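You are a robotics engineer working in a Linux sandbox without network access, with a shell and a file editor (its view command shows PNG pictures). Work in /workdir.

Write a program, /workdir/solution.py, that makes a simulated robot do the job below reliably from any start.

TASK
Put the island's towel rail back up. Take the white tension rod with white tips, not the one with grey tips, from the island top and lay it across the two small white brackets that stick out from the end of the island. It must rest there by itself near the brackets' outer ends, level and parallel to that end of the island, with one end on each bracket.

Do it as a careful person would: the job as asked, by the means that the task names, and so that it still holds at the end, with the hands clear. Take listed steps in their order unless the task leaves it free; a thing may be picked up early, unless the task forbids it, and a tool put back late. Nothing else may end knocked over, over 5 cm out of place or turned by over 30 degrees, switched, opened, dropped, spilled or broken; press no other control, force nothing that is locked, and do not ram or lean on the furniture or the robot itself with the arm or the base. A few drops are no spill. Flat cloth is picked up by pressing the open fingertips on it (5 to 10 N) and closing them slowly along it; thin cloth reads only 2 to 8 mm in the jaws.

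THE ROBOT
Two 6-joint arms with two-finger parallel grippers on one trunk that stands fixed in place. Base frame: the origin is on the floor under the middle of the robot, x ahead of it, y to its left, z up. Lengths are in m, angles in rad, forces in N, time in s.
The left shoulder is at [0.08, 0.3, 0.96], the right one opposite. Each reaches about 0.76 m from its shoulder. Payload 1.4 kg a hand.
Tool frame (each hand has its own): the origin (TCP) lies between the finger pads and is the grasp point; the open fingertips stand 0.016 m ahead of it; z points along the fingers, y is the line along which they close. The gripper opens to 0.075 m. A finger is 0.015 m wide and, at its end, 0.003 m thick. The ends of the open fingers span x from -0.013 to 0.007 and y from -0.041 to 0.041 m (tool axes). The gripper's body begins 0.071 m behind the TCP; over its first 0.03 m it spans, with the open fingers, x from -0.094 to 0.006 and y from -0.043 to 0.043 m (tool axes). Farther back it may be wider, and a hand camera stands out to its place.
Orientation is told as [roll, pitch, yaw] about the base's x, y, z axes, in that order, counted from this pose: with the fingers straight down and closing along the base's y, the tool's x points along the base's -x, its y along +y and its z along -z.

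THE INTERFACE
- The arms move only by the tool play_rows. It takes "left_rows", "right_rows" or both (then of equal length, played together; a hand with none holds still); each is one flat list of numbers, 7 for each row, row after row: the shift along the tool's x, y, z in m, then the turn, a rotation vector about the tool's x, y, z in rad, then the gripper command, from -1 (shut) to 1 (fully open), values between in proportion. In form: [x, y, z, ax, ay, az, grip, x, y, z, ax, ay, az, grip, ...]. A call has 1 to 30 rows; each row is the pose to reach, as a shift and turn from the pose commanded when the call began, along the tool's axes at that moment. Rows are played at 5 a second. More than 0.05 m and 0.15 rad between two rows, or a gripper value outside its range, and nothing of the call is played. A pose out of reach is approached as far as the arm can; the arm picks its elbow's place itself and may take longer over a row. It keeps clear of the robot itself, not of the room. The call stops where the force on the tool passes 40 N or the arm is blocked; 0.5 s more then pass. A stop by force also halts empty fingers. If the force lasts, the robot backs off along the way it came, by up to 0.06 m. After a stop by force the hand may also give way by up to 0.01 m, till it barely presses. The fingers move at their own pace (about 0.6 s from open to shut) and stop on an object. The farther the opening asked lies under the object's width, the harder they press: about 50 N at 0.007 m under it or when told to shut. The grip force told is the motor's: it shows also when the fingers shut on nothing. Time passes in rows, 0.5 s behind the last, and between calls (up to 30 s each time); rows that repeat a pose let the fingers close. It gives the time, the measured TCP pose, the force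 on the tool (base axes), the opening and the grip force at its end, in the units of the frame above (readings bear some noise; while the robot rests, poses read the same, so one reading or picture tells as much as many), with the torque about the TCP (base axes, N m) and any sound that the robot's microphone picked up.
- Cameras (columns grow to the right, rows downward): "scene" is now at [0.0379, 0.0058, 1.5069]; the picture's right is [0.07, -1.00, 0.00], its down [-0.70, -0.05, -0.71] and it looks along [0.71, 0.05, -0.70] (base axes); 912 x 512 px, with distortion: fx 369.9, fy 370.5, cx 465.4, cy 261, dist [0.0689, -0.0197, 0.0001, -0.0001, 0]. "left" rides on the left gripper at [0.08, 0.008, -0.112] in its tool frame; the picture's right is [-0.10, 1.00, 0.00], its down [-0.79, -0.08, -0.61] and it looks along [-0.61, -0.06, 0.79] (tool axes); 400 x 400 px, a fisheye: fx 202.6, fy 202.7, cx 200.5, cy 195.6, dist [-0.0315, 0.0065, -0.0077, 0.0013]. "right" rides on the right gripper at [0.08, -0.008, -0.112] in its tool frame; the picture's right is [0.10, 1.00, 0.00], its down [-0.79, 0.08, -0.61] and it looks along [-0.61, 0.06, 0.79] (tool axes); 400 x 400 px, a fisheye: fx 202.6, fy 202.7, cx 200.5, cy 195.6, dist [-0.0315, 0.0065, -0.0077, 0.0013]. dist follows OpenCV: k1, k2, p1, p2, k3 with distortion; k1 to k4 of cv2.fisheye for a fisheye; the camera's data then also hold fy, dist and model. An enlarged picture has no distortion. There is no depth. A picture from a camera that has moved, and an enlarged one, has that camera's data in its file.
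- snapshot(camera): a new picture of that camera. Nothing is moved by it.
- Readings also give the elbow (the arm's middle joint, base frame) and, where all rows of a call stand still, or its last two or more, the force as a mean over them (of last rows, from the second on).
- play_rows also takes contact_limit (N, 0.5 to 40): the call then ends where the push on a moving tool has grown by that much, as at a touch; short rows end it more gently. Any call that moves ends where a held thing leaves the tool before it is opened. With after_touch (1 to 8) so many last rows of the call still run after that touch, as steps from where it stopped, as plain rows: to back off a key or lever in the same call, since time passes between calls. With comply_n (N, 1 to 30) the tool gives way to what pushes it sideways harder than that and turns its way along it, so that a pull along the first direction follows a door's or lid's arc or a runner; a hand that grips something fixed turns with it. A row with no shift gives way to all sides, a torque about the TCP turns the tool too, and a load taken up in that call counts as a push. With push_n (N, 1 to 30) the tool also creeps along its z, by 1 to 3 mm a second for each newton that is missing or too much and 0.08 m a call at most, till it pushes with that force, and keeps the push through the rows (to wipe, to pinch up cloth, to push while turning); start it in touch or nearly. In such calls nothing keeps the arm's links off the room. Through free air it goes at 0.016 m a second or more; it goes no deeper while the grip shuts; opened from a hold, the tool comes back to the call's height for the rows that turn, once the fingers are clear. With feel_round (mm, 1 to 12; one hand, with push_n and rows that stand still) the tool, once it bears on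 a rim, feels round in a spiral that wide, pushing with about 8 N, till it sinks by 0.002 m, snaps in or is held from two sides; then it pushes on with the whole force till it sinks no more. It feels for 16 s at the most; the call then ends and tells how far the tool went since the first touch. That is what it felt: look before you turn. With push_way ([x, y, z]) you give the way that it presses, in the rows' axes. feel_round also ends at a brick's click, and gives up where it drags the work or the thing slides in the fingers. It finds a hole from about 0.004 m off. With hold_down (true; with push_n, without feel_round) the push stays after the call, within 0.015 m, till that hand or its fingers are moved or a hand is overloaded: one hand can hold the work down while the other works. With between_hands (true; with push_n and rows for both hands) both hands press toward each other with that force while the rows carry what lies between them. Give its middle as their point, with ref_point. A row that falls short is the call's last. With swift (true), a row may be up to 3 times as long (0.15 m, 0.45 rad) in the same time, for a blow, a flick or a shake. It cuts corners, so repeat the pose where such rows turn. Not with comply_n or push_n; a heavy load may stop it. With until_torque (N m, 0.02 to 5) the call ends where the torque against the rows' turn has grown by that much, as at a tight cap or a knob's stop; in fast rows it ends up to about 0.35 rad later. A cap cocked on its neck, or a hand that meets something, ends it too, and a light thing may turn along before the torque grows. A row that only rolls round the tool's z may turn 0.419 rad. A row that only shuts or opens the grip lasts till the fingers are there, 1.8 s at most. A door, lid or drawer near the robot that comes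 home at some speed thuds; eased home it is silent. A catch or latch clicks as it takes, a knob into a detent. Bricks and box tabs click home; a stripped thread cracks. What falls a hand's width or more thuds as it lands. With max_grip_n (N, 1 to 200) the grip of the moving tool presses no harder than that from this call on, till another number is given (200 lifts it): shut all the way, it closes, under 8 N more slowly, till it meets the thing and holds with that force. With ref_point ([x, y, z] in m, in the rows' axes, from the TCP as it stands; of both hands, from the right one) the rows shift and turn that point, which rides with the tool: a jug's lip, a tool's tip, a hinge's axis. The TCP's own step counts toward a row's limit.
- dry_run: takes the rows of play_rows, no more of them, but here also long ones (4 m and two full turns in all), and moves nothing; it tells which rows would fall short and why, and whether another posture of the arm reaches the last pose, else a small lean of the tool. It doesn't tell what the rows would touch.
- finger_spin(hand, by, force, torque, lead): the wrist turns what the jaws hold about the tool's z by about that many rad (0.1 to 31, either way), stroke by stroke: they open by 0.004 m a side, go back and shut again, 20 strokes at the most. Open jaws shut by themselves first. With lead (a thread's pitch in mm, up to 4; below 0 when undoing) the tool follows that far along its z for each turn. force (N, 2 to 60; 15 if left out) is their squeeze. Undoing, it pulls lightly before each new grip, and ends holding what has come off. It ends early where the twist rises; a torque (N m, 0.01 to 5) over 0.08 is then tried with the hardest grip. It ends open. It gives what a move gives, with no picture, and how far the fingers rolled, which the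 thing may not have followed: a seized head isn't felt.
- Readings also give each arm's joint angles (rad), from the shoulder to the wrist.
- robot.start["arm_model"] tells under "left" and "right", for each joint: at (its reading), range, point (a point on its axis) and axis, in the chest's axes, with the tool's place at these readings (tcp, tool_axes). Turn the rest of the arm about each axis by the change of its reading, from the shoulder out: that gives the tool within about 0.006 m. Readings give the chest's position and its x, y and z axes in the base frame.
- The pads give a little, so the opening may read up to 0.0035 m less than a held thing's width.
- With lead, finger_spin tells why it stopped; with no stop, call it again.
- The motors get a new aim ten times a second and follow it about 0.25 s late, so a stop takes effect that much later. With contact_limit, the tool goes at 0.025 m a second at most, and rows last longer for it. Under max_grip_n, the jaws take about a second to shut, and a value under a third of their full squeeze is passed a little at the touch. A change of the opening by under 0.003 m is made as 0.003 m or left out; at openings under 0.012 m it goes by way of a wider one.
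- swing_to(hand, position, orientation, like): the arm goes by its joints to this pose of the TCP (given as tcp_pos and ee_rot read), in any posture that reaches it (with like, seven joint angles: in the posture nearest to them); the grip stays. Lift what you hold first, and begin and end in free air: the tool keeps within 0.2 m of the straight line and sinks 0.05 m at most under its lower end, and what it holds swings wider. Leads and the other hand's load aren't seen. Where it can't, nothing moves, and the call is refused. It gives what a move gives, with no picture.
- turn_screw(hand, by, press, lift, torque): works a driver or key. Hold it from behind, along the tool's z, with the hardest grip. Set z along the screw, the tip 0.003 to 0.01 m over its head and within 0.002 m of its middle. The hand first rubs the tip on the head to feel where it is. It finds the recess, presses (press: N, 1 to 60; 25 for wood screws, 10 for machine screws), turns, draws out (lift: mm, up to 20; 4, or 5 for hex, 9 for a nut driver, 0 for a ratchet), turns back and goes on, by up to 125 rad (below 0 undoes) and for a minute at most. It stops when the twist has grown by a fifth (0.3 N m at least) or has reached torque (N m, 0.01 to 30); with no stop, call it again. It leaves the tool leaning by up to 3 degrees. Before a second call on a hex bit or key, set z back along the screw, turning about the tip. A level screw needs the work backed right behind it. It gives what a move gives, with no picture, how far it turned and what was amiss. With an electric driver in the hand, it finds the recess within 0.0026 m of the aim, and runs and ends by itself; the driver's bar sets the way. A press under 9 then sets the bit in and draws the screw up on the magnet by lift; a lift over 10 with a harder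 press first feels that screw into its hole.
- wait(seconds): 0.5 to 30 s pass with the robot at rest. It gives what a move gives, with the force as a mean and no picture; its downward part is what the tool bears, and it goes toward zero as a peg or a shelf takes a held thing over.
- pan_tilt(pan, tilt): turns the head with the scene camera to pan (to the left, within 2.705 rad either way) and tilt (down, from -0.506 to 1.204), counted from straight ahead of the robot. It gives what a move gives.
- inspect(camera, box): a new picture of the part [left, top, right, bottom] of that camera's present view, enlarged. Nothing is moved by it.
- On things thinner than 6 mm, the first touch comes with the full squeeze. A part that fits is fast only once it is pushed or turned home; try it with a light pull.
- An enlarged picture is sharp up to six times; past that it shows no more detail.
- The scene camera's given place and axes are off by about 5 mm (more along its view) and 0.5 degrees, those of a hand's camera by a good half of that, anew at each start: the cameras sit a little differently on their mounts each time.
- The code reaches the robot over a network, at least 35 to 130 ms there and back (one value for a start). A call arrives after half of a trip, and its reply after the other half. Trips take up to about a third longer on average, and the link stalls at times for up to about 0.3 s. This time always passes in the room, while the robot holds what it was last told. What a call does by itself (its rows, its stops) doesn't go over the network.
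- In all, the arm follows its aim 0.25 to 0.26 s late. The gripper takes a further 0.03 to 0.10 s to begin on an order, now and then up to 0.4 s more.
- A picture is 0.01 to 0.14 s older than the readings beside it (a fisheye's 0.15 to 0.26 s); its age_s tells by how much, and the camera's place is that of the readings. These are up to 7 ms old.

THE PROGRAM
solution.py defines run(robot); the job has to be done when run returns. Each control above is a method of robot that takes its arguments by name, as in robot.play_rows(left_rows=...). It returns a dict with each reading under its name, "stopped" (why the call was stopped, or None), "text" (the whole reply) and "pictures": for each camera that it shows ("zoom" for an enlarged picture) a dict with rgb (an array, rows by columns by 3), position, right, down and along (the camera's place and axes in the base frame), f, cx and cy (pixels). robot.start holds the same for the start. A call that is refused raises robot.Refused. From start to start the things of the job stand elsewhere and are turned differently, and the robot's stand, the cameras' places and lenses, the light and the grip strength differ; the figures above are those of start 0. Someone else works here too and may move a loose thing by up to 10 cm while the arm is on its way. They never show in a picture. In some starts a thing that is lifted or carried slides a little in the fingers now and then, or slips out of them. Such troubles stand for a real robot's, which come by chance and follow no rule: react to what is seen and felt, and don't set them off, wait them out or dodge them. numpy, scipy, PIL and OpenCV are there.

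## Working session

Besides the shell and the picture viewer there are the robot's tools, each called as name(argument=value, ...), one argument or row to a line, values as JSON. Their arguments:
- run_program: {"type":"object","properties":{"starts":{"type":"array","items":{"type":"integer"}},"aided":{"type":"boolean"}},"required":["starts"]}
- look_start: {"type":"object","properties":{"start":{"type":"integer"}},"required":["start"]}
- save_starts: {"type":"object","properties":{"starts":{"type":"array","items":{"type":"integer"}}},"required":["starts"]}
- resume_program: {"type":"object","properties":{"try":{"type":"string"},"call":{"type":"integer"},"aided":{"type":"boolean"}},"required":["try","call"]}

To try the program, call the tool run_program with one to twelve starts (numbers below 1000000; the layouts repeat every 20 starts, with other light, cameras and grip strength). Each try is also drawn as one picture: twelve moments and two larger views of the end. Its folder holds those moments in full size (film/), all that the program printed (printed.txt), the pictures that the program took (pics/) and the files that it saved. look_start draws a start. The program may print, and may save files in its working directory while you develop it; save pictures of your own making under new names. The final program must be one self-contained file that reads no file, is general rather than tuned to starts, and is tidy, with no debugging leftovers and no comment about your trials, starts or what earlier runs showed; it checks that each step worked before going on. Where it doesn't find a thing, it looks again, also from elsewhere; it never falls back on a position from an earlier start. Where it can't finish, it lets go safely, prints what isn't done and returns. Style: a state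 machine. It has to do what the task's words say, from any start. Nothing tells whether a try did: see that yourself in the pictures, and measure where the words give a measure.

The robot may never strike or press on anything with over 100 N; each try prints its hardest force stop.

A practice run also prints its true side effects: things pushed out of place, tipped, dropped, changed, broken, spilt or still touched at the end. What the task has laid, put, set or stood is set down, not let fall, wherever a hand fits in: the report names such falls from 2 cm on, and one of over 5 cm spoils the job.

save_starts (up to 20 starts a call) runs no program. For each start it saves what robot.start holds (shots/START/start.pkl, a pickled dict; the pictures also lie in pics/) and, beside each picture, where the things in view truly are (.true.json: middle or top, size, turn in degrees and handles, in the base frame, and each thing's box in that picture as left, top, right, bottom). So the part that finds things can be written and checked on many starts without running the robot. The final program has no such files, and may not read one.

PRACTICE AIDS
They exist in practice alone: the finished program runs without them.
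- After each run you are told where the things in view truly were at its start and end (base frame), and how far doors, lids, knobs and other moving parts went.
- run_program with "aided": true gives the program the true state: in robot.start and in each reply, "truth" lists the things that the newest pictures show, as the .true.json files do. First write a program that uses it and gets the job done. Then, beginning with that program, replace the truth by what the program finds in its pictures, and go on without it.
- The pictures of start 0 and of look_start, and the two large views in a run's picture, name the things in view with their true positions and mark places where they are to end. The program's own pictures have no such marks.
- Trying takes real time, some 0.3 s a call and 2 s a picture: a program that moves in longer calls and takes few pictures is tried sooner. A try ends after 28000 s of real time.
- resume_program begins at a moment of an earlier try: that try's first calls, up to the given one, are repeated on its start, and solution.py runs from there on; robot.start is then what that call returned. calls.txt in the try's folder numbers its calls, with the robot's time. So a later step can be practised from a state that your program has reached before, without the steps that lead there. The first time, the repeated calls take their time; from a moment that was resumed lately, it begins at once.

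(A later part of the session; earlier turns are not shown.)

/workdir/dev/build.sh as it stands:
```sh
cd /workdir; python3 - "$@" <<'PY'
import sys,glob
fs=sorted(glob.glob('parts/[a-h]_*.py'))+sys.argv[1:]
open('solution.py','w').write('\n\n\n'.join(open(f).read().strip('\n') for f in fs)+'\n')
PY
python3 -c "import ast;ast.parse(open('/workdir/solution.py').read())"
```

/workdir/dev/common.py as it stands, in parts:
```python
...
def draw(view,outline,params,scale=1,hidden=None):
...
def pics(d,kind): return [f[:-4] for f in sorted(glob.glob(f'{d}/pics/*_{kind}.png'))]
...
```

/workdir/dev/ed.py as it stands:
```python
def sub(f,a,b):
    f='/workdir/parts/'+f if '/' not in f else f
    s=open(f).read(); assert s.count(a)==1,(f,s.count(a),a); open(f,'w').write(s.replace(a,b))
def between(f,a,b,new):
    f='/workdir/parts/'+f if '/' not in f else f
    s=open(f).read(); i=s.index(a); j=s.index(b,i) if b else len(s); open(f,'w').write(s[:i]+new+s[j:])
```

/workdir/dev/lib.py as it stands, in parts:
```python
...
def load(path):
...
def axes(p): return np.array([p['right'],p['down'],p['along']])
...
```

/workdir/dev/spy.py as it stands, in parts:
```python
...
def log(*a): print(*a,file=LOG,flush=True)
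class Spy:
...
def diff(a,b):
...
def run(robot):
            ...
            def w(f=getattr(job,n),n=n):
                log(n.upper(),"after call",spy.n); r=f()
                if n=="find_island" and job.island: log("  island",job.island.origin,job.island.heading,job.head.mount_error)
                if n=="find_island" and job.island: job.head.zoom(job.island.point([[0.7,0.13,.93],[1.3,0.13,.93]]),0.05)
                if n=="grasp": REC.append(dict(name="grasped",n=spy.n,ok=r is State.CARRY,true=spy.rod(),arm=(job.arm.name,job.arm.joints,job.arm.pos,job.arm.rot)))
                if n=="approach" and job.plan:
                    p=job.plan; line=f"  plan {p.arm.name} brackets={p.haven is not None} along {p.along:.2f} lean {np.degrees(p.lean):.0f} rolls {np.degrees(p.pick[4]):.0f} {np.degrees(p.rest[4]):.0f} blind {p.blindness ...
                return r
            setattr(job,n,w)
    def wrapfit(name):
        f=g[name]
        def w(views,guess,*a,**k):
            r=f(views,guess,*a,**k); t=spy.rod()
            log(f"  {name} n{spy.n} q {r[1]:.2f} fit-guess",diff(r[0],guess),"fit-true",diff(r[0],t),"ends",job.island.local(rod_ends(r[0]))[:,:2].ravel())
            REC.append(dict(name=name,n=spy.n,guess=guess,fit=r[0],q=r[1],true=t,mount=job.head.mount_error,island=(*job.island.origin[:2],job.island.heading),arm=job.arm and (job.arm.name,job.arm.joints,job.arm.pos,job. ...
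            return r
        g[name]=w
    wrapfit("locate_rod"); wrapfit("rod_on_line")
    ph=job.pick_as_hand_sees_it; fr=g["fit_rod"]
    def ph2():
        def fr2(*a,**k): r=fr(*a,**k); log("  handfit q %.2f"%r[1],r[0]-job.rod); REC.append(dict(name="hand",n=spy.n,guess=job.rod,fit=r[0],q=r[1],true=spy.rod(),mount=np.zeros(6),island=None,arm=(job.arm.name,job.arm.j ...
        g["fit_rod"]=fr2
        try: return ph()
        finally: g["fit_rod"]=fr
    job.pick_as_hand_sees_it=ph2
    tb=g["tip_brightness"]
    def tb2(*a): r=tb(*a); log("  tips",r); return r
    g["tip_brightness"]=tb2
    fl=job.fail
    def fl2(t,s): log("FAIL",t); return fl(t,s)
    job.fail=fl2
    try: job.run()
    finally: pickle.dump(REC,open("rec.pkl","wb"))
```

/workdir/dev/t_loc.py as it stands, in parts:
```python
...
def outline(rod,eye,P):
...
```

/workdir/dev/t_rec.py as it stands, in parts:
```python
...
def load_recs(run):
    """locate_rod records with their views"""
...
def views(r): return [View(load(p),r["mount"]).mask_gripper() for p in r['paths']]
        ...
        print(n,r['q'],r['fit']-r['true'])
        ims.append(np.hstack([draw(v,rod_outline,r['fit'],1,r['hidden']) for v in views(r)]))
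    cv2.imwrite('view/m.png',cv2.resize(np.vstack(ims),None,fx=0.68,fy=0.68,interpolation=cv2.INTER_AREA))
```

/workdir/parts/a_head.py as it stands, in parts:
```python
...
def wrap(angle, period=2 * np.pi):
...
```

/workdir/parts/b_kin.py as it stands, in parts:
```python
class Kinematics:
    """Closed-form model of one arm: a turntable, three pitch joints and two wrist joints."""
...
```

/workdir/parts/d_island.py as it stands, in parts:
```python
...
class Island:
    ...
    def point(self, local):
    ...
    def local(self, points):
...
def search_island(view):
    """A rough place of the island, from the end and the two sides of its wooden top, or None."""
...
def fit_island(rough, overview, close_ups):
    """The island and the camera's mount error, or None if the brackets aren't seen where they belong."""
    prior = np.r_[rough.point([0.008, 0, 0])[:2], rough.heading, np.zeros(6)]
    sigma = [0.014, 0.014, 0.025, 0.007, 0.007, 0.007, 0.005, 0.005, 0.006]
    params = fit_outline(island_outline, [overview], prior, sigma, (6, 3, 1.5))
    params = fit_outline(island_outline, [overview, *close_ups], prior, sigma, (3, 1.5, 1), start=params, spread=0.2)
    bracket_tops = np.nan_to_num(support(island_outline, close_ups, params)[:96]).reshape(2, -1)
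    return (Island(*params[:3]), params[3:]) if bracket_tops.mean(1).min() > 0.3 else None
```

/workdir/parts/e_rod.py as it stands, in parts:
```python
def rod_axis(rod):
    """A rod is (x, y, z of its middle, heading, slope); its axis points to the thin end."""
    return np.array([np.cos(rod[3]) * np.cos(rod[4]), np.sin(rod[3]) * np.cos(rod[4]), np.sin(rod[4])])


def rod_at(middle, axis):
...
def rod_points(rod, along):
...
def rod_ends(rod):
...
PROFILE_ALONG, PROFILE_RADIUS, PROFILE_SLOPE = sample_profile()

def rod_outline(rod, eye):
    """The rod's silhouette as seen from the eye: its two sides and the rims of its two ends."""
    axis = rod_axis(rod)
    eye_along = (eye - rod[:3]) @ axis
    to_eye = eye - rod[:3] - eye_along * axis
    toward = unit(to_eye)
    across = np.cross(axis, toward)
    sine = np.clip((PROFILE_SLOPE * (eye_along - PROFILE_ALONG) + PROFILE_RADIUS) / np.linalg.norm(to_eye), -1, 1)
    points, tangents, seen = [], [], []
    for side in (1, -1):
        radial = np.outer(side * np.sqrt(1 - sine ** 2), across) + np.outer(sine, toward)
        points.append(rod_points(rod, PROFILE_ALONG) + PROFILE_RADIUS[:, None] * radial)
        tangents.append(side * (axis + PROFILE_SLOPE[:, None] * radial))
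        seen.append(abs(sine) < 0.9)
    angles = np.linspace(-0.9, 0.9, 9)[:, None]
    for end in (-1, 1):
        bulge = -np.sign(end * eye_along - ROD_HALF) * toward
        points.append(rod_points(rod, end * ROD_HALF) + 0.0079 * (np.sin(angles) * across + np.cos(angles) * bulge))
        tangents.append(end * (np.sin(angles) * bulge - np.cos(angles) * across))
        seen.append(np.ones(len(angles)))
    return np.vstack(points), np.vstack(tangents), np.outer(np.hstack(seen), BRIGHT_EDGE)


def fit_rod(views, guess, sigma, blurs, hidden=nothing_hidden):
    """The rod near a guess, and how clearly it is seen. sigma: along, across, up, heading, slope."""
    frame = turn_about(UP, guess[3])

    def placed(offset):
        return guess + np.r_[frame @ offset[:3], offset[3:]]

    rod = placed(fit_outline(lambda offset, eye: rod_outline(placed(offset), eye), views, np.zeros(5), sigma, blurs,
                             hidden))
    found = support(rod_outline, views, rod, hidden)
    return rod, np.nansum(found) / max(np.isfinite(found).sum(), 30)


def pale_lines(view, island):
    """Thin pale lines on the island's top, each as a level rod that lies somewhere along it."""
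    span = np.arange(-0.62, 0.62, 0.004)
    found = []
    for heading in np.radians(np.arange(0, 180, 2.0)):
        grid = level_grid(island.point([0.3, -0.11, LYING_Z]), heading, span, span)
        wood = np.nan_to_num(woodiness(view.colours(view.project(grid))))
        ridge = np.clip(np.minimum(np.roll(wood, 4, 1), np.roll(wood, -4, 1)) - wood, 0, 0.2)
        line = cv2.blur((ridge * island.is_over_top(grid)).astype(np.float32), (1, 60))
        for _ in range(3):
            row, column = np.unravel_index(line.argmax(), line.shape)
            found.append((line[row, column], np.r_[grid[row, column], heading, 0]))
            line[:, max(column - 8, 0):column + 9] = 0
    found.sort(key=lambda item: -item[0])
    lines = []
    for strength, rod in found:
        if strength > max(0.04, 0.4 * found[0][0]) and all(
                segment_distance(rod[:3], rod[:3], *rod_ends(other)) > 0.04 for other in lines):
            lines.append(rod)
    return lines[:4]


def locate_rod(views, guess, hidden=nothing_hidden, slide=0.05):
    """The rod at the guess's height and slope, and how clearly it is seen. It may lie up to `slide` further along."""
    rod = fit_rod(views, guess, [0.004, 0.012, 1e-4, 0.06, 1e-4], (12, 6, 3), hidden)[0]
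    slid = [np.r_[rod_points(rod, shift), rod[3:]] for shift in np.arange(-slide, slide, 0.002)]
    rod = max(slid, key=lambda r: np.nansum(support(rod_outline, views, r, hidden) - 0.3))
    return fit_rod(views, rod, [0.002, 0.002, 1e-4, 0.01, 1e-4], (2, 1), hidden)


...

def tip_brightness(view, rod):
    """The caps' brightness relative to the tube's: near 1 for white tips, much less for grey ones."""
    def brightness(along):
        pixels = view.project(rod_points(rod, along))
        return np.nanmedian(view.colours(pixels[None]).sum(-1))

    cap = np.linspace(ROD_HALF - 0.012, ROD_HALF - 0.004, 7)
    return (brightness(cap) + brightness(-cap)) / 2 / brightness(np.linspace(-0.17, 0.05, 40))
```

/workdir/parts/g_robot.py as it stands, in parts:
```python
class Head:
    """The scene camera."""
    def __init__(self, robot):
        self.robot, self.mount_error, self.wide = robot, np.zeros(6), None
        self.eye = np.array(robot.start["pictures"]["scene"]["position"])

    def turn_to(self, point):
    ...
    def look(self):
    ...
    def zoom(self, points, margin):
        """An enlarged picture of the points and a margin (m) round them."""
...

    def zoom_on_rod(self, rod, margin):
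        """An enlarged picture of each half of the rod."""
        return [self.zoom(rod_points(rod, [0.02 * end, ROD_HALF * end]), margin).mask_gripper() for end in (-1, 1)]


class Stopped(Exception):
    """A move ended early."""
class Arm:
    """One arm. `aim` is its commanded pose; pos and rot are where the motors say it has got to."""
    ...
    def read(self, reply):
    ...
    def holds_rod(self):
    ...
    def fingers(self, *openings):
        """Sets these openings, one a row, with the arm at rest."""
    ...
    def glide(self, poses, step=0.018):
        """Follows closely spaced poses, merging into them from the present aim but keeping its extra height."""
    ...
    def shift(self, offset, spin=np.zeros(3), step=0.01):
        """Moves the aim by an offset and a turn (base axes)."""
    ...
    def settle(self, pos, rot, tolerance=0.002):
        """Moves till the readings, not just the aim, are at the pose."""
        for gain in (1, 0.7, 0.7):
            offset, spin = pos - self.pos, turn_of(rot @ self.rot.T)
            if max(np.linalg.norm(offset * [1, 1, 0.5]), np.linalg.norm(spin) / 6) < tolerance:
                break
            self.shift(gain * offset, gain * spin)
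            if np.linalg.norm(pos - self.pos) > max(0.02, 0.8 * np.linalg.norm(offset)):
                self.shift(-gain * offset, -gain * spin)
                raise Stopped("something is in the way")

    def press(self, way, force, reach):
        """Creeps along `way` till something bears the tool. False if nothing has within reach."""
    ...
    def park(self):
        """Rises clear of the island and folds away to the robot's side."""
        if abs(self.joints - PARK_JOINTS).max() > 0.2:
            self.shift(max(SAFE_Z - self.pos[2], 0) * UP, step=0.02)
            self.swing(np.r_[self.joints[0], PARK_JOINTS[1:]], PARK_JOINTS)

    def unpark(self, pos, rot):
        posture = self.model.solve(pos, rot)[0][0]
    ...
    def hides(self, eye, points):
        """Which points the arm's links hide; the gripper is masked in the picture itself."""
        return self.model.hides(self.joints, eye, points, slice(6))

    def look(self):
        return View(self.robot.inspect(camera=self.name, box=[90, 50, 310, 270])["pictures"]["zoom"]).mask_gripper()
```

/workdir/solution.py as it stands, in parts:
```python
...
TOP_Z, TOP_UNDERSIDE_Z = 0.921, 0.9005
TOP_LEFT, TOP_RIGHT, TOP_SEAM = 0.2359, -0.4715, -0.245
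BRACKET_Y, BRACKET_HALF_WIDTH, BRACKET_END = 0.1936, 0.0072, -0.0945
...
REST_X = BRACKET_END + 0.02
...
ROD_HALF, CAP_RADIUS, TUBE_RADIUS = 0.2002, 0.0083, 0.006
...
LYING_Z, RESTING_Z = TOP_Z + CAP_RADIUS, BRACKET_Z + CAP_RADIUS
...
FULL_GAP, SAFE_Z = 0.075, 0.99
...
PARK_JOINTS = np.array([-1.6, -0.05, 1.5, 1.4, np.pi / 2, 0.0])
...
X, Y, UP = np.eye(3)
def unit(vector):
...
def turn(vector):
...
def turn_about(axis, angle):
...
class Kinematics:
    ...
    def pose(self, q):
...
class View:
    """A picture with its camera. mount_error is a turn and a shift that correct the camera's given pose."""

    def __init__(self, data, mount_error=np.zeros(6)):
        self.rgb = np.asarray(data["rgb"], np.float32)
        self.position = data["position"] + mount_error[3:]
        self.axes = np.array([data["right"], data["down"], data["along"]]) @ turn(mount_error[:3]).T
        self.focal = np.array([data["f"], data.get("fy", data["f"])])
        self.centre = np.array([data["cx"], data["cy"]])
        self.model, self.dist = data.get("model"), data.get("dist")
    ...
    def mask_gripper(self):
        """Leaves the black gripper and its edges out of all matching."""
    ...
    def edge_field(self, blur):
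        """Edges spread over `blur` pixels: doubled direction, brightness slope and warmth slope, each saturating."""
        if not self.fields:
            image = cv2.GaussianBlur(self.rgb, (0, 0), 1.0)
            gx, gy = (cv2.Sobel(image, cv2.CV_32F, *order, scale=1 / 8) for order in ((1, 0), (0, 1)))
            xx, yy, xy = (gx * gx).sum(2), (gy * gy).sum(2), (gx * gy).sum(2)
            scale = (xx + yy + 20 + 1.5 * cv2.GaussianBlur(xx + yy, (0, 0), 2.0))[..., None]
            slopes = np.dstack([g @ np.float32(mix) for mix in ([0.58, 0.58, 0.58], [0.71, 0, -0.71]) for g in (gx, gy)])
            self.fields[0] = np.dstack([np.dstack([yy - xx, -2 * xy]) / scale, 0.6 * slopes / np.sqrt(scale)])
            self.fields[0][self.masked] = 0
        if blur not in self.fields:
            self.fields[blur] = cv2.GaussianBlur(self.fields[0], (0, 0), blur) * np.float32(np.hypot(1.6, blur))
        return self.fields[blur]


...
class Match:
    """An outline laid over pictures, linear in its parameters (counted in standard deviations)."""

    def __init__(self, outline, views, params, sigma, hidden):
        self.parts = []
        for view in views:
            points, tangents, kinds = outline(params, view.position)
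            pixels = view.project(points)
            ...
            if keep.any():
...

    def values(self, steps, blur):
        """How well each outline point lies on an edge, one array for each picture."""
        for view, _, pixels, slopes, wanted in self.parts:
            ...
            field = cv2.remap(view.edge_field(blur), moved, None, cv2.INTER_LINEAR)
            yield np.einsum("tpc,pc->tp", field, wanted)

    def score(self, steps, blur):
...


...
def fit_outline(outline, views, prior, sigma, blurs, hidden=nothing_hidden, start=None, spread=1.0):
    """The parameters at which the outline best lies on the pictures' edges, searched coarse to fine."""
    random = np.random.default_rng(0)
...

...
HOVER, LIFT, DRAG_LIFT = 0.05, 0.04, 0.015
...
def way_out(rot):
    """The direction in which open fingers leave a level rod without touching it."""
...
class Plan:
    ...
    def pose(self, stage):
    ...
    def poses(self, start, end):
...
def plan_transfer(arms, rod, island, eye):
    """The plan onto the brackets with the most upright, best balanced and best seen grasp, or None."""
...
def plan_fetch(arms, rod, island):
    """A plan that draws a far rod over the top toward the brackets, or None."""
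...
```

```bash
cd /workdir && cat > parts/c_view.py <<'EOF'
class View:
    """A picture with its camera. mount_error is a turn and a shift that correct the camera's given pose."""

    def __init__(self, data, mount_error=np.zeros(6)):
        self.rgb = np.asarray(data["rgb"], np.float32)
        self.position = data["position"] + mount_error[3:]
        self.axes = np.array([data["right"], data["down"], data["along"]]) @ turn(mount_error[:3]).T
        self.focal = np.array([data["f"], data.get("fy", data["f"])])
        self.centre = np.array([data["cx"], data["cy"]])
        self.dist = data["dist"] if data.get("model") else np.zeros(5)
        self.size = np.array(self.rgb.shape[1::-1])
        self.fields = {}

    def project(self, points):
        seen = (np.asarray(points, float) - self.position) @ self.axes.T
        flat = seen[..., :2] / np.maximum(seen[..., 2:], 1e-6)
        squared = np.minimum((flat ** 2).sum(-1, keepdims=True), 3)
        return flat * np.polyval([self.dist[4], self.dist[1], self.dist[0], 1], squared) * self.focal + self.centre

    def shows(self, pixels, margin=1):
        return ((pixels >= margin) & (pixels <= self.size - 1 - margin)).all(-1)

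    def colours(self, grid):
        """Colours at points (rows x columns x 3), NaN outside the picture."""
        pixels = self.project(grid)
        colours = cv2.remap(self.rgb, pixels.astype(np.float32), None, cv2.INTER_LINEAR)
        colours[~self.shows(pixels)] = np.nan
        return colours

    def edges(self, blur):
        if blur not in self.fields:
            self.fields[blur] = edge_field(self.rgb, blur, 1.5)
        return self.fields[blur]


# What an outline expects on its inner side (to the left of its tangent): any change, brighter, warmer.
NO_EDGE, ANY_EDGE, BRIGHT_EDGE = (0, 0, 0), (1, 0, 0), (0.4, 0.7, 0)
WOOD_EDGE, ROD_EDGE = (0.4, 0, 0.8), (0.6, 0.4, -0.3)


def edge_field(image, blur, crowding):
    """Edges spread over `blur` pixels: doubled direction, brightness slope and warmth slope, each saturating."""
    image = cv2.GaussianBlur(image, (0, 0), 1.0)
    gx, gy = (cv2.Sobel(image, cv2.CV_32F, *order, scale=1 / 8) for order in ((1, 0), (0, 1)))
    xx, yy, xy = (gx * gx).sum(2), (gy * gy).sum(2), (gx * gy).sum(2)
    scale = (xx + yy + 20 + crowding * cv2.GaussianBlur(xx + yy, (0, 0), 2.0))[..., None]
    slopes = np.dstack([g @ np.float32(mix) for mix in ([0.58, 0.58, 0.58], [0.71, 0, -0.71]) for g in (gx, gy)])
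    field = np.dstack([np.dstack([yy - xx, -2 * xy]) / scale, 0.6 * slopes / np.sqrt(scale)])
    return cv2.GaussianBlur(field, (0, 0), blur) * np.float32(np.hypot(1.6, blur))


def edge_weights(tangents, kinds):
    """For outline points with these tangents in a picture, the weights of the edge field's channels."""
    tx, ty = unit(tangents).T
    return np.float32(np.stack([tx * tx - ty * ty, 2 * tx * ty, ty, -tx, ty, -tx], 1) * np.repeat(kinds, 2, 1))


class Match:
    """An outline laid over pictures, linear in its parameters (counted in standard deviations)."""

    def __init__(self, outline, views, params, sigma):
        self.parts = []
        for view in views:
            points, tangents, kinds = outline(params, view.position)
            pixels = view.project(points)
            weights = edge_weights(view.project(points + 1e-4 * tangents) - pixels, kinds)
            keep = view.shows(pixels, 3) & kinds.any(1)
            if keep.any():
                slopes = [(view.project(outline(params + 0.01 * step, view.position)[0]) - pixels)[keep].ravel() / 0.01
                          for step in np.diag(sigma)]
                self.parts.append((view, keep, pixels[keep], np.array(slopes), weights[keep]))

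    def values(self, steps, blur):
        """How well each outline point lies on an edge, one array for each picture."""
        for view, _, pixels, slopes, weights in self.parts:
            moved = (pixels + (steps @ slopes).reshape(len(steps), -1, 2)).astype(np.float32)
            yield np.einsum("tpc,pc->tp", cv2.remap(view.edges(blur), moved, None, cv2.INTER_LINEAR), weights)

    def score(self, steps, blur):
        return sum((v.sum(1) for v in self.values(steps, blur)), np.zeros(len(steps)))


def fit_outline(outline, views, prior, sigma, blurs, start, spread):
    """The parameters at which the outline best lies on the pictures' edges, searched coarse to fine."""
    random = np.random.default_rng(0)
    mean, cover = (start - prior) / sigma, np.eye(len(sigma)) * spread ** 2
    for blur in blurs:
        match, anchor = Match(outline, views, prior + mean * sigma, sigma), mean
        for _ in range(5):
            tries = random.multivariate_normal(mean, cover, 1200)
            scores = match.score(tries - anchor, blur) - 0.5 * (tries ** 2).sum(1)
            best = tries[np.argsort(scores)[-60:]]
            cover = 0.25 * cover + (best - mean).T @ (best - mean) / len(best)
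            mean = best[-20:].mean(0)
    return prior + mean * sigma


def support(outline, views, params):
    """For each outline point, how clear an edge the pictures show there."""
    match = Match(outline, views, params, np.ones(len(params)))
    found = np.zeros(len(outline(params, views[0].position)[0]))
    for values, (_, keep, *_) in zip(match.values(np.zeros((1, len(params))), 1), match.parts):
        found[keep] = np.maximum(found[keep], values[0])
    return found
EOF
cat > /tmp/e.py <<'EOF'
exec(open('/workdir/dev/ed.py').read())
sub('d_island.py','view.colours(view.project(grid))','view.colours(grid)')
between('d_island.py','    sigma = [0.014',None,'''    sigma = np.array([0.014, 0.014, 0.025, 0.007, 0.007, 0.007, 0.005, 0.005, 0.006])
    params = fit_outline(island_outline, [overview], prior, sigma, (6, 3, 1.5), prior, 1)
    params = fit_outline(island_outline, [overview, *close_ups], prior, sigma, (3, 1.5, 1), params, 0.2)
    bracket_tops = support(island_outline, close_ups, params)[:96].reshape(2, -1)
    return (Island(*params[:3]), params[3:]) if bracket_tops.mean(1).min() > 0.3 else None
''')
between('e_rod.py','def rod_outline','def pale_lines','''def rod_outline(rod, eye):
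    """The rod as seen from the eye: its two sides, the rims of its ends and the face of an end turned to the eye."""
    axis = rod_axis(rod)
    eye_along = (eye - rod[:3]) @ axis
    to_eye = eye - rod[:3] - eye_along * axis
    toward = unit(to_eye)
    across = np.cross(axis, toward)
    sine = (PROFILE_SLOPE * (eye_along - PROFILE_ALONG) + PROFILE_RADIUS) / np.linalg.norm(to_eye)
    along, radius, slope, sine = (v[abs(sine) < 0.9, None] for v in (PROFILE_ALONG, PROFILE_RADIUS, PROFILE_SLOPE, sine))
    pieces = []
    for side in (1, -1):
        radial = side * np.sqrt(1 - sine ** 2) * across + sine * toward
        pieces.append((along * axis + radius * radial, side * (axis + slope * radial), ROD_EDGE))
    angles = np.linspace(-0.9, 0.9, 9)[:, None]
    for end in (-1, 1):
        facing = (end * eye_along - ROD_HALF) / np.linalg.norm(eye - rod[:3])
        for bulge in [toward, -toward] if facing > 0.15 else [-np.sign(facing) * toward]:
            pieces.append((end * ROD_HALF * axis + 0.0079 * (np.sin(angles) * across + np.cos(angles) * bulge),
                           end * (np.sin(angles) * bulge - np.cos(angles) * across),
                           ANY_EDGE if facing > 0.15 else BRIGHT_EDGE))
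    points, tangents, kinds = zip(*pieces)
    return rod[:3] + np.vstack(points), np.vstack(tangents), np.repeat(kinds, [len(p) for p in points], 0)


def nothing_hidden(eye, points):
    return np.zeros(len(points), bool)


def flatten(views, grid, hidden):
    """The edges of one camera's pictures laid onto a grid of points, and which of the points are in sight."""
    image = views[0].colours(grid)
    for view in views[1:]:
        image = np.where(np.isnan(image), view.colours(grid), image)
    sparse = grid[::4, ::4]
    blocked = hidden(views[0].position, sparse.reshape(-1, 3)).reshape(sparse.shape[:2])
    blocked = blocked.repeat(4, 0).repeat(4, 1)[:grid.shape[0], :grid.shape[1]]
    in_sight = ~blocked & (cv2.dilate(np.uint8(np.isnan(image[..., 0])), np.ones((11, 11))) == 0)
    return edge_field(np.nan_to_num(image), 1, 0.3) * in_sight[..., None], in_sight


def match_rod(views, guess, reach, cell, hidden):
    """Tries every shift along and across and every turn within `reach`; gives the best rod and how clear it is."""
    frame = turn_about(UP, guess[3]) @ turn_about(Y, -guess[4])
    eye = (views[0].position - guess[:3]) @ frame

    def cells_behind(points):
        rays = (points - guess[:3]) @ frame - eye
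        return (eye - rays * eye[2] / rays[:, 2:])[:, :2] / cell

    points, tangents, kinds = rod_outline(guess, views[0].position)
    places = cells_behind(points)
    weights = edge_weights(places - cells_behind(points + 1e-4 * tangents), kinds)
    along, across, swing = np.ceil(np.multiply(reach, [1, 1, ROD_HALF]) / cell).astype(int)
    headings = np.arange(-swing, swing + 1) * cell / ROD_HALF
    skews = np.rint(np.outer(headings, places[:, 0])).astype(int)
    wide = across + abs(skews).max()
    half = np.ceil(abs(places).max(0)).astype(int) + [along + 6, wide + 6]
    xs, ys = (cell * np.arange(-n, n + 1) for n in half)
    field, in_sight = flatten(views, guess[:3] + xs[:, None] * frame[:, 0] + ys[:, None, None] * frame[:, 1], hidden)

    windows = [np.s_[y - wide:y + wide + 1, x - along:x + along + 1] for x, y in np.rint(places + half).astype(int)]
    counted = np.array([in_sight[window] for window in windows])
    gains = np.array([field[window] @ weight for window, weight in zip(windows, weights)]) - FAINT * counted
    each, rows = np.arange(len(places)), wide + np.arange(-across, across + 1)
    scores = np.array([gains[each[:, None], skew[:, None] + rows].sum(0) for skew in skews])
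    h, y, x = np.unravel_index(scores.argmax(), scores.shape)
    clearness = FAINT + scores.max() / max(counted[each, skews[h] + rows[y], x].sum(), 40)
    return guess + np.r_[frame @ [x - along, y - across, 0] * cell, headings[h], 0], clearness


def locate_rod(views, guesses, reach, hidden=nothing_hidden):
    """The rod within reach (along, across, heading) of a guess and at its height and slope, or None."""
    rough = [match_rod(views, guess, reach, 0.001, hidden)[0] for guess in guesses]
    rod, clearness = max((match_rod(views, rod, (0.004, 0.002, 0.01), 0.0004, hidden) for rod in rough),
                         key=lambda fit: fit[1])
    return rod if clearness > CLEAR else None


def either_way(rod):
    return [rod, rod + [0, 0, 0, np.pi, 0]]


''')
between('e_rod.py','def locate_rod(views, guess, hidden=nothing_hidden, slide','def tip_brightness','')
sub('e_rod.py','view.colours(view.project(grid))','view.colours(grid)')
sub('e_rod.py','''        pixels = view.project(rod_points(rod, along))
        return np.nanmedian(view.colours(pixels[None]).sum(-1))
''','''        return np.nanmedian(view.colours(rod_points(rod, along)[None]).sum(-1))
''')
sub('e_rod.py','def rod_axis(rod):','''FAINT, CLEAR = 0.3, 0.45  # edge strengths: under the first counts against a rod, over the second it is seen


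def rod_axis(rod):''')
# robot
sub('g_robot.py','''            if np.linalg.norm(pos - self.pos) > max(0.02, 0.8 * np.linalg.norm(offset)):
                self.shift(-gain * offset, -gain * spin)
                raise Stopped("something is in the way")
''','')
sub('g_robot.py','''    def zoom_on_rod(self, rod, margin):''','''    def zoom_on_rod(self, rod):''')
sub('g_robot.py','''ROD_HALF * end]), margin).mask_gripper() for''','''ROD_HALF * end]), 0.04) for''')
sub('g_robot.py','''            self.swing(np.r_[self.joints[0], PARK_JOINTS[1:]], PARK_JOINTS)
''','''            self.swing(np.r_[self.joints[0], PARK_JOINTS[1:]], PARK_JOINTS)
            self.aim = (self.pos, self.aim[1])
''')
sub('g_robot.py','''        """Which points the arm's links hide; the gripper is masked in the picture itself."""
        return self.model.hides(self.joints, eye, points, slice(6))''','''        """Which points the arm hides, its slim fingers and camera aside."""
        return self.model.hides(self.joints, eye, points, slice(7))''')
sub('g_robot.py','["zoom"]).mask_gripper()','["zoom"])')
EOF
python3 /tmp/e.py
cat > parts/h_job.py <<'EOF'
WHITE = 0.8
APPROACH_GAP, STANDOFF = 0.045, 0.025
SEARCH_PANS = (0, 0.6, -0.6, 0.3, -0.3)
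MOST_VISITS, SET_DOWNS_PER_GRASP = 16, 4


class State(Enum):
    CLEAR_VIEW = auto()
    FIND_ISLAND = auto()
    CHECK_BRACKETS = auto()
    FIND_ROD = auto()
    APPROACH = auto()
    GRASP = auto()
    CARRY = auto()
    ALIGN = auto()
    SET_DOWN = auto()
    LAY_ON_TOP = auto()
    RELEASE = auto()
    RECOVER = auto()
    GIVE_UP = auto()
    DONE = auto()


class Job:
    """The state machine. Each state has the method of its name, which returns the next state."""

    def __init__(self, robot):
        self.robot, self.head = robot, Head(robot)
        self.arms = [Arm(robot, "left"), Arm(robot, "right")]
        self.arm = self.island = self.rod = self.plan = self.in_hand = None
        self.clearance = self.set_downs = 0
        self.visits, self.trouble = Counter(), None

    def run(self):
        state = State.CLEAR_VIEW
        while state is not State.DONE:
            self.visits[state] += 1
            if self.visits[state] > MOST_VISITS:
                state = State.GIVE_UP
            try:
                state = getattr(self, state.name.lower())()
            except (Stopped, self.robot.Refused) as stop:
                following = State.DONE if state is State.GIVE_UP else State.RECOVER
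                state = self.fail(f"a move was cut short ({stop})", following)

    def fail(self, trouble, state):
        self.trouble = trouble
        print(f"{trouble}; next: {state.name}")
        return state

    # States

    def clear_view(self):
        for arm in self.arms:
            arm.park()
        return State.CHECK_BRACKETS if self.island else State.FIND_ISLAND

    def find_island(self):
        head, visit = self.head, self.visits[State.FIND_ISLAND] - 1
        if visit >= len(SEARCH_PANS):
            return State.GIVE_UP
        aside = turn_about(UP, SEARCH_PANS[visit])
        head.turn_to(aside @ [0.6, 0, TOP_Z])
        rough = search_island(head.look())
        if rough is None:
            return self.fail("the island isn't in view", State.FIND_ISLAND)
        head.turn_to(turn_about(UP, SEARCH_PANS[visit] / 3) @ rough.point([0.05, 0, TOP_Z]))
        head.look()
        overview = head.zoom(rough.point([[x, y, TOP_Z] for x in (-0.12, 0.25) for y in (TOP_LEFT, TOP_RIGHT)]), 0.02)
        close_ups = [head.zoom(rough.point([[-0.11, y, 0.8], [0.02, y, TOP_Z]]), 0.02) for y in (BRACKET_Y, -BRACKET_Y)]
        found = fit_island(rough, overview, close_ups)
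        if found is None:
            return self.fail("the brackets aren't seen", State.FIND_ISLAND)
        self.island, head.mount_error = found
        return State.CHECK_BRACKETS

    def check_brackets(self):
        self.head.look()
        rod = self.rod_on_brackets()
        if rod is None:
            return State.FIND_ROD
        self.robot.wait(seconds=2)
        later = self.rod_on_brackets()
        if later is None or abs(rod_ends(later) - rod_ends(rod)).max() > 0.002:
            return self.fail("the rod isn't at rest on the brackets", State.CHECK_BRACKETS)
        if self.misplacement(later) < 1.6:
            print("The rod rests on both brackets, near their outer ends.")
            return State.DONE
        self.rod = later
        return self.fail("the rod lies on the brackets, but not in its place", State.APPROACH)

    def find_rod(self):
        for line in sorted(pale_lines(self.head.look(), self.island), key=lambda rod: np.hypot(*rod[:2])):
            view = self.head.zoom(rod_points(line, [-0.3, 0.3]), 0.02)
            rod = locate_rod([view], either_way(line), (0.18, 0.015, 0.06))
            if rod is not None and tip_brightness(view, rod) > WHITE:
                self.rod = rod
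                return State.APPROACH
        return self.fail("the white-tipped rod isn't seen", State.FIND_ISLAND)

    def approach(self):
        plan = plan_transfer(self.arms, self.rod, self.island, self.head.eye)
        if plan is None and self.rod[2] > TOP_Z:
            plan = plan_fetch(self.arms, self.rod, self.island)
        if plan is None:
            return self.fail("the rod is out of reach", State.GIVE_UP)
        self.plan, self.arm = plan, plan.arm
        pos, rot = plan.pose(plan.pick)
        self.arm.opening = APPROACH_GAP
        self.arm.unpark(pos + (HOVER + LYING_Z - self.rod[2]) * way_out(rot), rot)
        for _ in range(2):
            stage = self.pick_as_hand_sees_it()
            if stage is None:
                return self.fail("the rod is no longer where it was", State.CLEAR_VIEW)
            pos, rot = plan.pose(stage)
            self.arm.settle(pos + STANDOFF * way_out(rot), rot)
        rod = self.rod_near(self.rod)
        if rod is not None and self.has_moved(rod):
            return self.fail("the rod is no longer where it was", State.CLEAR_VIEW)
        return State.GRASP

    def grasp(self):
        arm, on_top = self.arm, self.rod[2] > TOP_Z
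        if not on_top:
            arm.settle(arm.pos - (STANDOFF + 0.008) * way_out(arm.rot), arm.rot)
        elif not arm.press(-way_out(arm.rot), 2, STANDOFF + 0.025):
            return self.fail("the fingers didn't meet the top", State.RECOVER)
        arm.fingers(0.037, 0.03, 0.024, 0.019)
        if on_top and abs(self.plan.pick[4]) > 0.1:
            arm.press(-UP, 2, 0.02)
        arm.fingers(0.015, 0.012, 0, 0, 0)
        if not arm.holds_rod():
            return self.fail("the fingers shut on no rod", State.RECOVER)
        rod = self.rod_near(self.rod)
        if rod is not None and self.has_moved(rod):
            return self.fail("the rod lies elsewhere in the fingers", State.RELEASE)
        self.note_in_hand(self.rod if rod is None else rod)
        return State.CARRY

    def carry(self):
        plan, arm = self.plan, self.arm
        arm.settle(arm.pos + plan.route[0][:3] - plan.pick[:3], arm.rot, 0.004)
        arm.aim = (arm.pos, arm.aim[1])
        for start, end in zip(plan.route, plan.route[1:]):
            if not arm.holds_rod():
                return self.fail("the rod has slipped out", State.RECOVER)
            arm.glide(plan.poses(start, end))
        self.clearance, self.set_downs = 0.028, 0
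        return State.LAY_ON_TOP if plan.haven is None else State.ALIGN

    def align(self):
        goal = self.plan.rod(self.plan.rest)
        goal[2] += self.clearance
        for _ in range(4):
            self.bring_to(goal)
            if not self.arm.holds_rod():
                return self.fail("the rod has slipped out", State.RECOVER)
            rod = self.rod_near(self.held())
            if rod is None:
                return self.fail("the held rod isn't seen", State.LAY_ON_TOP)
            self.note_in_hand(rod)
            if self.misplacement(rod) < 0.45:
                break
        if self.misplacement(rod) > 1.6:
            return self.fail("the rod can't be brought over the brackets", State.LAY_ON_TOP)
        return State.SET_DOWN

    def set_down(self):
        arm = self.arm
        self.set_downs += 1
        borne = arm.press(-UP, 3, self.held()[2] - RESTING_Z + 0.018)
        if not arm.holds_rod():
            return self.fail("the rod has slipped out", State.RECOVER)
        felt = self.held()
        rod = self.rod_near(np.r_[felt[:2], RESTING_Z, felt[3], 0]) if borne and felt[2] < RESTING_Z + 0.02 else None
        if rod is None:
            self.clearance, trouble = 0.04, "the rod isn't seen to lie on the brackets"
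        elif self.misplacement(rod) < 0.9 + 0.1 * self.set_downs:
            return State.RELEASE
        else:
            self.note_in_hand(rod)
            self.clearance, trouble = 0.014, "the rod isn't in its place yet"
        arm.shift((RESTING_Z + self.clearance - self.held()[2] + 0.004) * UP)
        return self.fail(trouble, State.ALIGN if self.set_downs < SET_DOWNS_PER_GRASP else State.LAY_ON_TOP)

    def lay_on_top(self):
        plan, arm = self.plan, self.arm
        if plan.haven is not None and self.island.local(self.held()[:3])[0] < 0.03:
            arm.shift(max(plan.haven[2] - self.held()[2], 0) * UP)
            arm.glide(plan.poses(np.r_[plan.rest[:2], plan.haven[2], plan.rest[3:]], plan.haven))
        arm.press(-UP, 2, 0.08)
        return State.RELEASE

    def release(self):
        arm = self.arm
        arm.shift(0.004 * UP)
        arm.fingers(0.018, 0.026, 0.034, APPROACH_GAP, APPROACH_GAP)
        arm.shift(0.035 * way_out(arm.rot), step=0.006)
        return State.CLEAR_VIEW

    def recover(self):
        arm = self.arm
        if arm and arm.holds_rod():
            return State.LAY_ON_TOP
        if arm and arm.pos[2] < SAFE_Z:
            arm.shift(0.035 * way_out(arm.rot))
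        return State.CLEAR_VIEW

    def give_up(self):
        print(f"Not done: the rod doesn't rest in its place on the brackets, since {self.trouble}.")
        if self.arm and self.arm.holds_rod():
            self.lay_on_top()
            self.release()
        self.clear_view()
        return State.DONE

    # What the states share

    def held(self):
        """The rod in the fingers, by the arm's readings."""
        middle, axis = self.in_hand
        return rod_at(self.arm.pos + self.arm.rot @ middle, self.arm.rot @ axis)

    def note_in_hand(self, rod):
        self.in_hand = (rod[:3] - self.arm.pos) @ self.arm.rot, rod_axis(rod) @ self.arm.rot

    def bring_to(self, goal):
        rod = self.held()
        spin = turn(np.cross(rod_axis(rod), rod_axis(goal)))
        self.arm.settle(goal[:3] + spin @ (self.arm.pos - rod[:3]), spin @ self.arm.rot, 0.0015)

    def misplacement(self, rod):
        """How far the rod's ends are from their places over the brackets; 1 is just good enough to let go."""
        ends = self.island.local(rod_ends(rod))
        return max(abs(ends[:, 0] - REST_X).max() / 0.008, abs(ends[:, 1].mean()) / 0.0055)

    def has_moved(self, rod):
        """Whether the rod lies too far from where it was found for the plan to hold."""
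        return np.linalg.norm(rod[:3] - self.rod[:3]) > 0.025

    def rod_near(self, guess):
        """The rod as the head sees it past the arm, or None. Height and slope stay as guessed."""
        return locate_rod(self.head.zoom_on_rod(guess), [guess], (0.11, 0.035, 0.12), self.arm.hides)

    def rod_on_brackets(self):
        middle = np.r_[self.island.point([-0.055, 0, RESTING_Z]), self.island.heading + np.pi / 2, 0]
        return locate_rod(self.head.zoom_on_rod(middle), either_way(middle), (0.03, 0.04, 0.15))

    def pick_as_hand_sees_it(self):
        """The plan's pick, put right sideways and in heading by the hand's camera; None if that sees no rod."""
        plan, sideways = self.plan, self.arm.rot[:, 1]
        rod, clearness = match_rod([self.arm.look()], self.rod, (0.008, 0.035, 0.12), 0.001,
                                   lambda eye, points: np.linalg.norm(points - plan.pick[:3], axis=1) > 0.11)
        if clearness < CLEAR:
            return None
        level = unit(sideways * [1, 1, 0])
        offset = (rod_points(rod, plan.along) - plan.pick[:3]) @ sideways / (level @ sideways)
        return plan.pick + np.r_[offset * level, rod[3] - self.rod[3], 0]


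def run(robot):
    Job(robot).run()
EOF
bash dev/build.sh && cp solution.py dev/sol_clean.py && wc -l solution.py && python3 -c "
import json
print(json.load(open('/workdir/runs/012_start20/pics/000_scene.json')))
import glob
print(json.load(open(sorted(glob.glob('/workdir/runs/012_start20/pics/*zoom.json'))[0])))"; cat dev/lib.py | head -30
```

```text
1026 solution.py
{'position': [0.025, -0.0118, 1.4902], 'right': [-0.1637, -0.9865, 0.0], 'down': [-0.8267, 0.1372, -0.5457], 'along': [0.5383, -0.0893, -0.838], 'f': 384.8, 'cx': 465.4, 'cy': 261.0, 'fy': 385.4, 'dist': [0.0689, -0.0197, 0.0001, -0.0001, 0], 'model': 'radial', 'age_s': 0.03}
{'position': [0.036, -0.0135, 1.5054], 'right': [-0.1628, -0.9867, 0.0], 'down': [-0.7073, 0.1167, -0.6972], 'along': [0.6879, -0.1135, -0.7169], 'f': 883.3, 'cx': 304.4, 'cy': 234.3, 'age_s': 0.026}
import json, pickle, numpy as np, cv2
from scipy.spatial.transform import Rotation as Rot
def load(path):
    d=json.load(open(path+'.json'))
    for k in ('position','right','down','along','dist'):
        if k in d: d[k]=np.array(d[k],float)
    d['rgb']=cv2.imread(path+'.png')[:,:,::-1].copy()
    return d
def axes(p): return np.array([p['right'],p['down'],p['along']])
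def project(p,X):
    X=np.asarray(X,float); c=(X-p['position'])@axes(p).T
    x,y=c[...,0]/c[...,2],c[...,1]/c[...,2]
    m=p.get('model')
    if m=='radial':
        k1,k2,p1,p2,k3=p['dist']; r2=x*x+y*y; g=1+k1*r2+k2*r2**2+k3*r2**3
        x,y=x*g+2*p1*x*y+p2*(r2+2*x*x),y*g+p1*(r2+2*y*y)+2*p2*x*y
    elif m=='fisheye':
        r=np.hypot(c[...,0],c[...,1]); t=np.arctan2(r,c[...,2]); k=p['dist']
        td=t*(1+k[0]*t**2+k[1]*t**4+k[2]*t**6+k[3]*t**8)
        x,y=c[...,0]/r*td,c[...,1]/r*td
    return np.stack([p['f']*x+p['cx'],p.get('fy',p['f'])*y+p['cy']],-1)
def ray(p,uv):
    uv=np.asarray(uv,float).reshape(-1,1,2)
    K=np.array([[p['f'],0,p['cx']],[0,p.get('fy',p['f']),p['cy']],[0,0,1]])
    m=p.get('model')
    if m=='radial': n=cv2.undistortPoints(uv,K,p['dist'])
    elif m=='fisheye': n=cv2.fisheye.undistortPoints(uv,K,p['dist'])
    else: n=(uv-K[:2,2])/np.diag(K)[:2]
    n=n.reshape(-1,2); d=np.c_[n,np.ones(len(n))]@axes(p)
    return d/np.linalg.norm(d,axis=1,keepdims=True)
```

```bash
cd /workdir && cat > /tmp/e.py <<'EOF'
exec(open('/workdir/dev/ed.py').read())
between('h_job.py','        felt = self.held()\n','        arm.shift((RESTING_Z + self.clearance','''        felt = self.held()
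        if borne and felt[2] < RESTING_Z + 0.02:
            rod = self.rod_near(np.r_[felt[:2], RESTING_Z, felt[3], 0])
            if rod is not None:
                self.note_in_hand(rod)
            if self.misplacement(self.held()) < 0.9 + 0.1 * self.set_downs:
                return State.RELEASE
            self.clearance, trouble = 0.014, "the rod isn't in its place yet"
        else:
            self.clearance, trouble = 0.04, "the brackets don't bear the rod"
''')
between('/workdir/dev/spy.py','    def wrapfit(name):','    tb=g["tip_brightness"]','''    mr=g["match_rod"]; Q=[]
    def mr2(views,guess,reach,cell,hidden):
        r=mr(views,guess,reach,cell,hidden); Q.append(r)
        if views[0].size[0]==400:
            log("  handfit q %.2f"%r[1],r[0]-job.rod); REC.append(dict(name="hand",n=spy.n,guess=job.rod,fit=r[0],q=r[1],true=spy.rod(),mount=np.zeros(6),island=None,arm=(job.arm.name,job.arm.joints,job.arm.pos,job.arm.rot),plan=(job.plan.along,job.plan.lean,job.plan.facing,job.plan.pick)))
        return r
    g["match_rod"]=mr2; lr=g["locate_rod"]
    def lr2(views,guesses,*a):
        out=lr(views,guesses,*a); r=max(Q[-len(guesses):],key=lambda f:f[1]); t=spy.rod(); name="locate_rod" if len(views)>1 else "rod_on_line"; guess=min(guesses,key=lambda x:abs(wrap(x[3]-r[0][3])))
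        log(f"  {name} n{spy.n} q {r[1]:.2f} fit-guess",diff(r[0],guess),"fit-true",diff(r[0],t),"ends",job.island.local(rod_ends(r[0]))[:,:2].ravel())
        REC.append(dict(name=name,n=spy.n,guess=guess,fit=r[0],q=r[1],true=t,mount=job.head.mount_error,island=(*job.island.origin[:2],job.island.heading),arm=job.arm and (job.arm.name,job.arm.joints,job.arm.pos,job.arm.rot)))
        return out
    g["locate_rod"]=lr2
''')
sub('/workdir/dev/spy.py','''                if n=="find_island" and job.island: job.head.zoom(job.island.point([[0.7,0.13,.93],[1.3,0.13,.93]]),0.05)
''','')
sub('/workdir/dev/spy.py','    try: job.run()','    if "HOOK" in g: HOOK(job,spy)\n    try: job.run()')
sub('/workdir/dev/t_rec.py','.mask_gripper()','')
sub('/workdir/dev/t_rec.py','slice(6)','slice(7)')
sub('/workdir/dev/t_rec.py',"draw(v,rod_outline,r['fit'],1,r['hidden'])","draw(v,rod_outline,r['fit'],1,r['hidden'])")
EOF
python3 /tmp/e.py; bash dev/build.sh dev/spy.py; cat > dev/t_prod.py <<'EOF'
exec(open('dev/t_rec.py').read().split("if __name__")[0])
from multiprocessing import Pool
cv2.setNumThreads(1)
D=pickle.load(open('dev/head.pkl','rb')); d0=pickle.load(open('shots/0/start.pkl','rb'))
models={h:Kinematics(d0['arm_model'][h],np.array(d0['chest position'])) for h in ('left','right')}
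def one(k):
    o=D[k]; rng=np.random.default_rng(k); vs=[View(load(p),o['mount']) for p in o['paths']]
    hidden=(lambda e,p,a=o['arm']: models[a[0]].hides(a[1],e,p,slice(7))) if o['arm'] else nothing_hidden
    ref=o['ref']; fr=turn_about(UP,ref[3]); g=ref.copy(); g[:3]=rod_points(ref,rng.uniform(-.1,.1))+fr[:,1]*rng.uniform(-.025,.025); g[3]+=rng.uniform(-.08,.08)
    t=time.time(); r=match_rod(vs,g,(0.11,0.035,0.12),0.001,hidden)[0]; r,q=match_rod(vs,r,(0.004, 0.002, 0.01), 0.0004,hidden); e=(r-ref)[:3]@fr
    return [e[0]*1e3,e[1]*1e3,(r-ref)[3]*200,q,time.time()-t]
with Pool(2) as p: R=np.array(p.map(one,range(len(D))))
bad=(abs(R[:,0])>6)|(abs(R[:,1])+abs(R[:,2])>5)
print('bad',bad.sum(),len(D),np.median(abs(R[:,:3]),0),np.percentile(R[:,3],[0,5,50]),R[:,4].mean())
for k in np.flatnonzero(bad): print(D[k]['run'],D[k]['n'],R[k])
EOF
python3 dev/t_prod.py
cat > dev/t_grey.py <<'EOF'
exec(open('dev/t_rec.py').read().split("if __name__")[0])
ims=[]
for d in sorted(glob.glob('runs/01[23]_start*')):
    rec=load_recs(d[5:]); r=rec[0]; isl=Island(*r['island'])
    ps=pics(d,'zoom'); v=View(load(ps[3]),r['mount']); best=None
    for x in (0.85,1.05):
      for g in either_way(np.r_[isl.point([x,0.15,LYING_Z]),isl.heading,0]):
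        f=match_rod([v],g,(0.15,0.06,0.15),0.002,nothing_hidden)[0]; f=match_rod([v],f,(0.01,0.004,0.02),0.001,nothing_hidden)
        if best is None or f[1]>best[1]: best=f
    w=[x for x in rec if x['name']=='rod_on_line'][0]
    print(d,isl.local(best[0][:3]),'q %.2f tips grey %.2f white %.2f'%(best[1],tip_brightness(v,best[0]),tip_brightness(views(w)[0],w['fit'])))
    ims.append(cv2.resize(v.rgb[:,:,::-1].astype(np.uint8),None,fx=0.5,fy=0.5))
cv2.imwrite('view/m.png',np.vstack([np.hstack(ims[i:i+3]) for i in (0,3)]))
EOF
python3 dev/t_grey.py
```

```text
bad 1 284 [1.0767 0.4133 0.5166] [0.5652 0.6757 0.8774] 0.20368353329913716
013_start35 34 [-4.342  -1.4332 -4.0045  0.6756  0.1927]
runs/012_start20 [0.854  0.111  0.9293] q 1.11 tips grey 0.63 white 1.02
runs/012_start21 [0.86   0.111  0.9293] q 1.13 tips grey 0.52 white 1.03
runs/012_start22 [0.851  0.111  0.9293] q 1.08 tips grey 0.61 white 1.01
runs/012_start23 [0.861  0.111  0.9293] q 1.13 tips grey 0.62 white 1.01
runs/012_start24 [0.85   0.111  0.9293] q 1.08 tips grey 0.62 white 1.02
runs/012_start25 [0.845  0.11   0.9293] q 0.63 tips grey 0.92 white 1.01
runs/012_start26 [0.847  0.11   0.9293] q 0.69 tips grey 0.63 white 0.98
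runs/012_start27 [0.85   0.111  0.9293] q 1.08 tips grey 0.62 white 1.03
runs/012_start28 [0.853  0.111  0.9293] q 1.11 tips grey 0.63 white 1.02
runs/012_start29 [0.845  0.11   0.9293] q 1.10 tips grey 0.63 white 1.00
runs/013_start30 [0.852  0.111  0.9293] q 1.11 tips grey 0.65 white 0.94
runs/013_start31 [0.849  0.111  0.9293] q 1.09 tips grey 0.63 white 1.00
runs/013_start32 [0.849  0.111  0.9293] q 1.11 tips grey 0.63 white 0.98
runs/013_start33 [0.847  0.11   0.9293] q 0.70 tips grey 0.60 white 1.00
runs/013_start34 [0.852  0.111  0.9293] q 1.12 tips grey 0.62 white 0.98
runs/013_start35 [0.8499 0.1122 0.9293] q 0.73 tips grey 0.68 white 1.00
runs/013_start36 [0.849  0.111  0.9293] q 1.09 tips grey 0.61 white 0.86
runs/013_start37 [0.86   0.111  0.9293] q 1.13 tips grey 0.53 white 0.99
runs/013_start38 [0.851  0.111  0.9293] q 1.09 tips grey 0.63 white 0.98
runs/013_start39 [0.849  0.111  0.9293] q 1.08 tips grey 0.61 white 0.99
```

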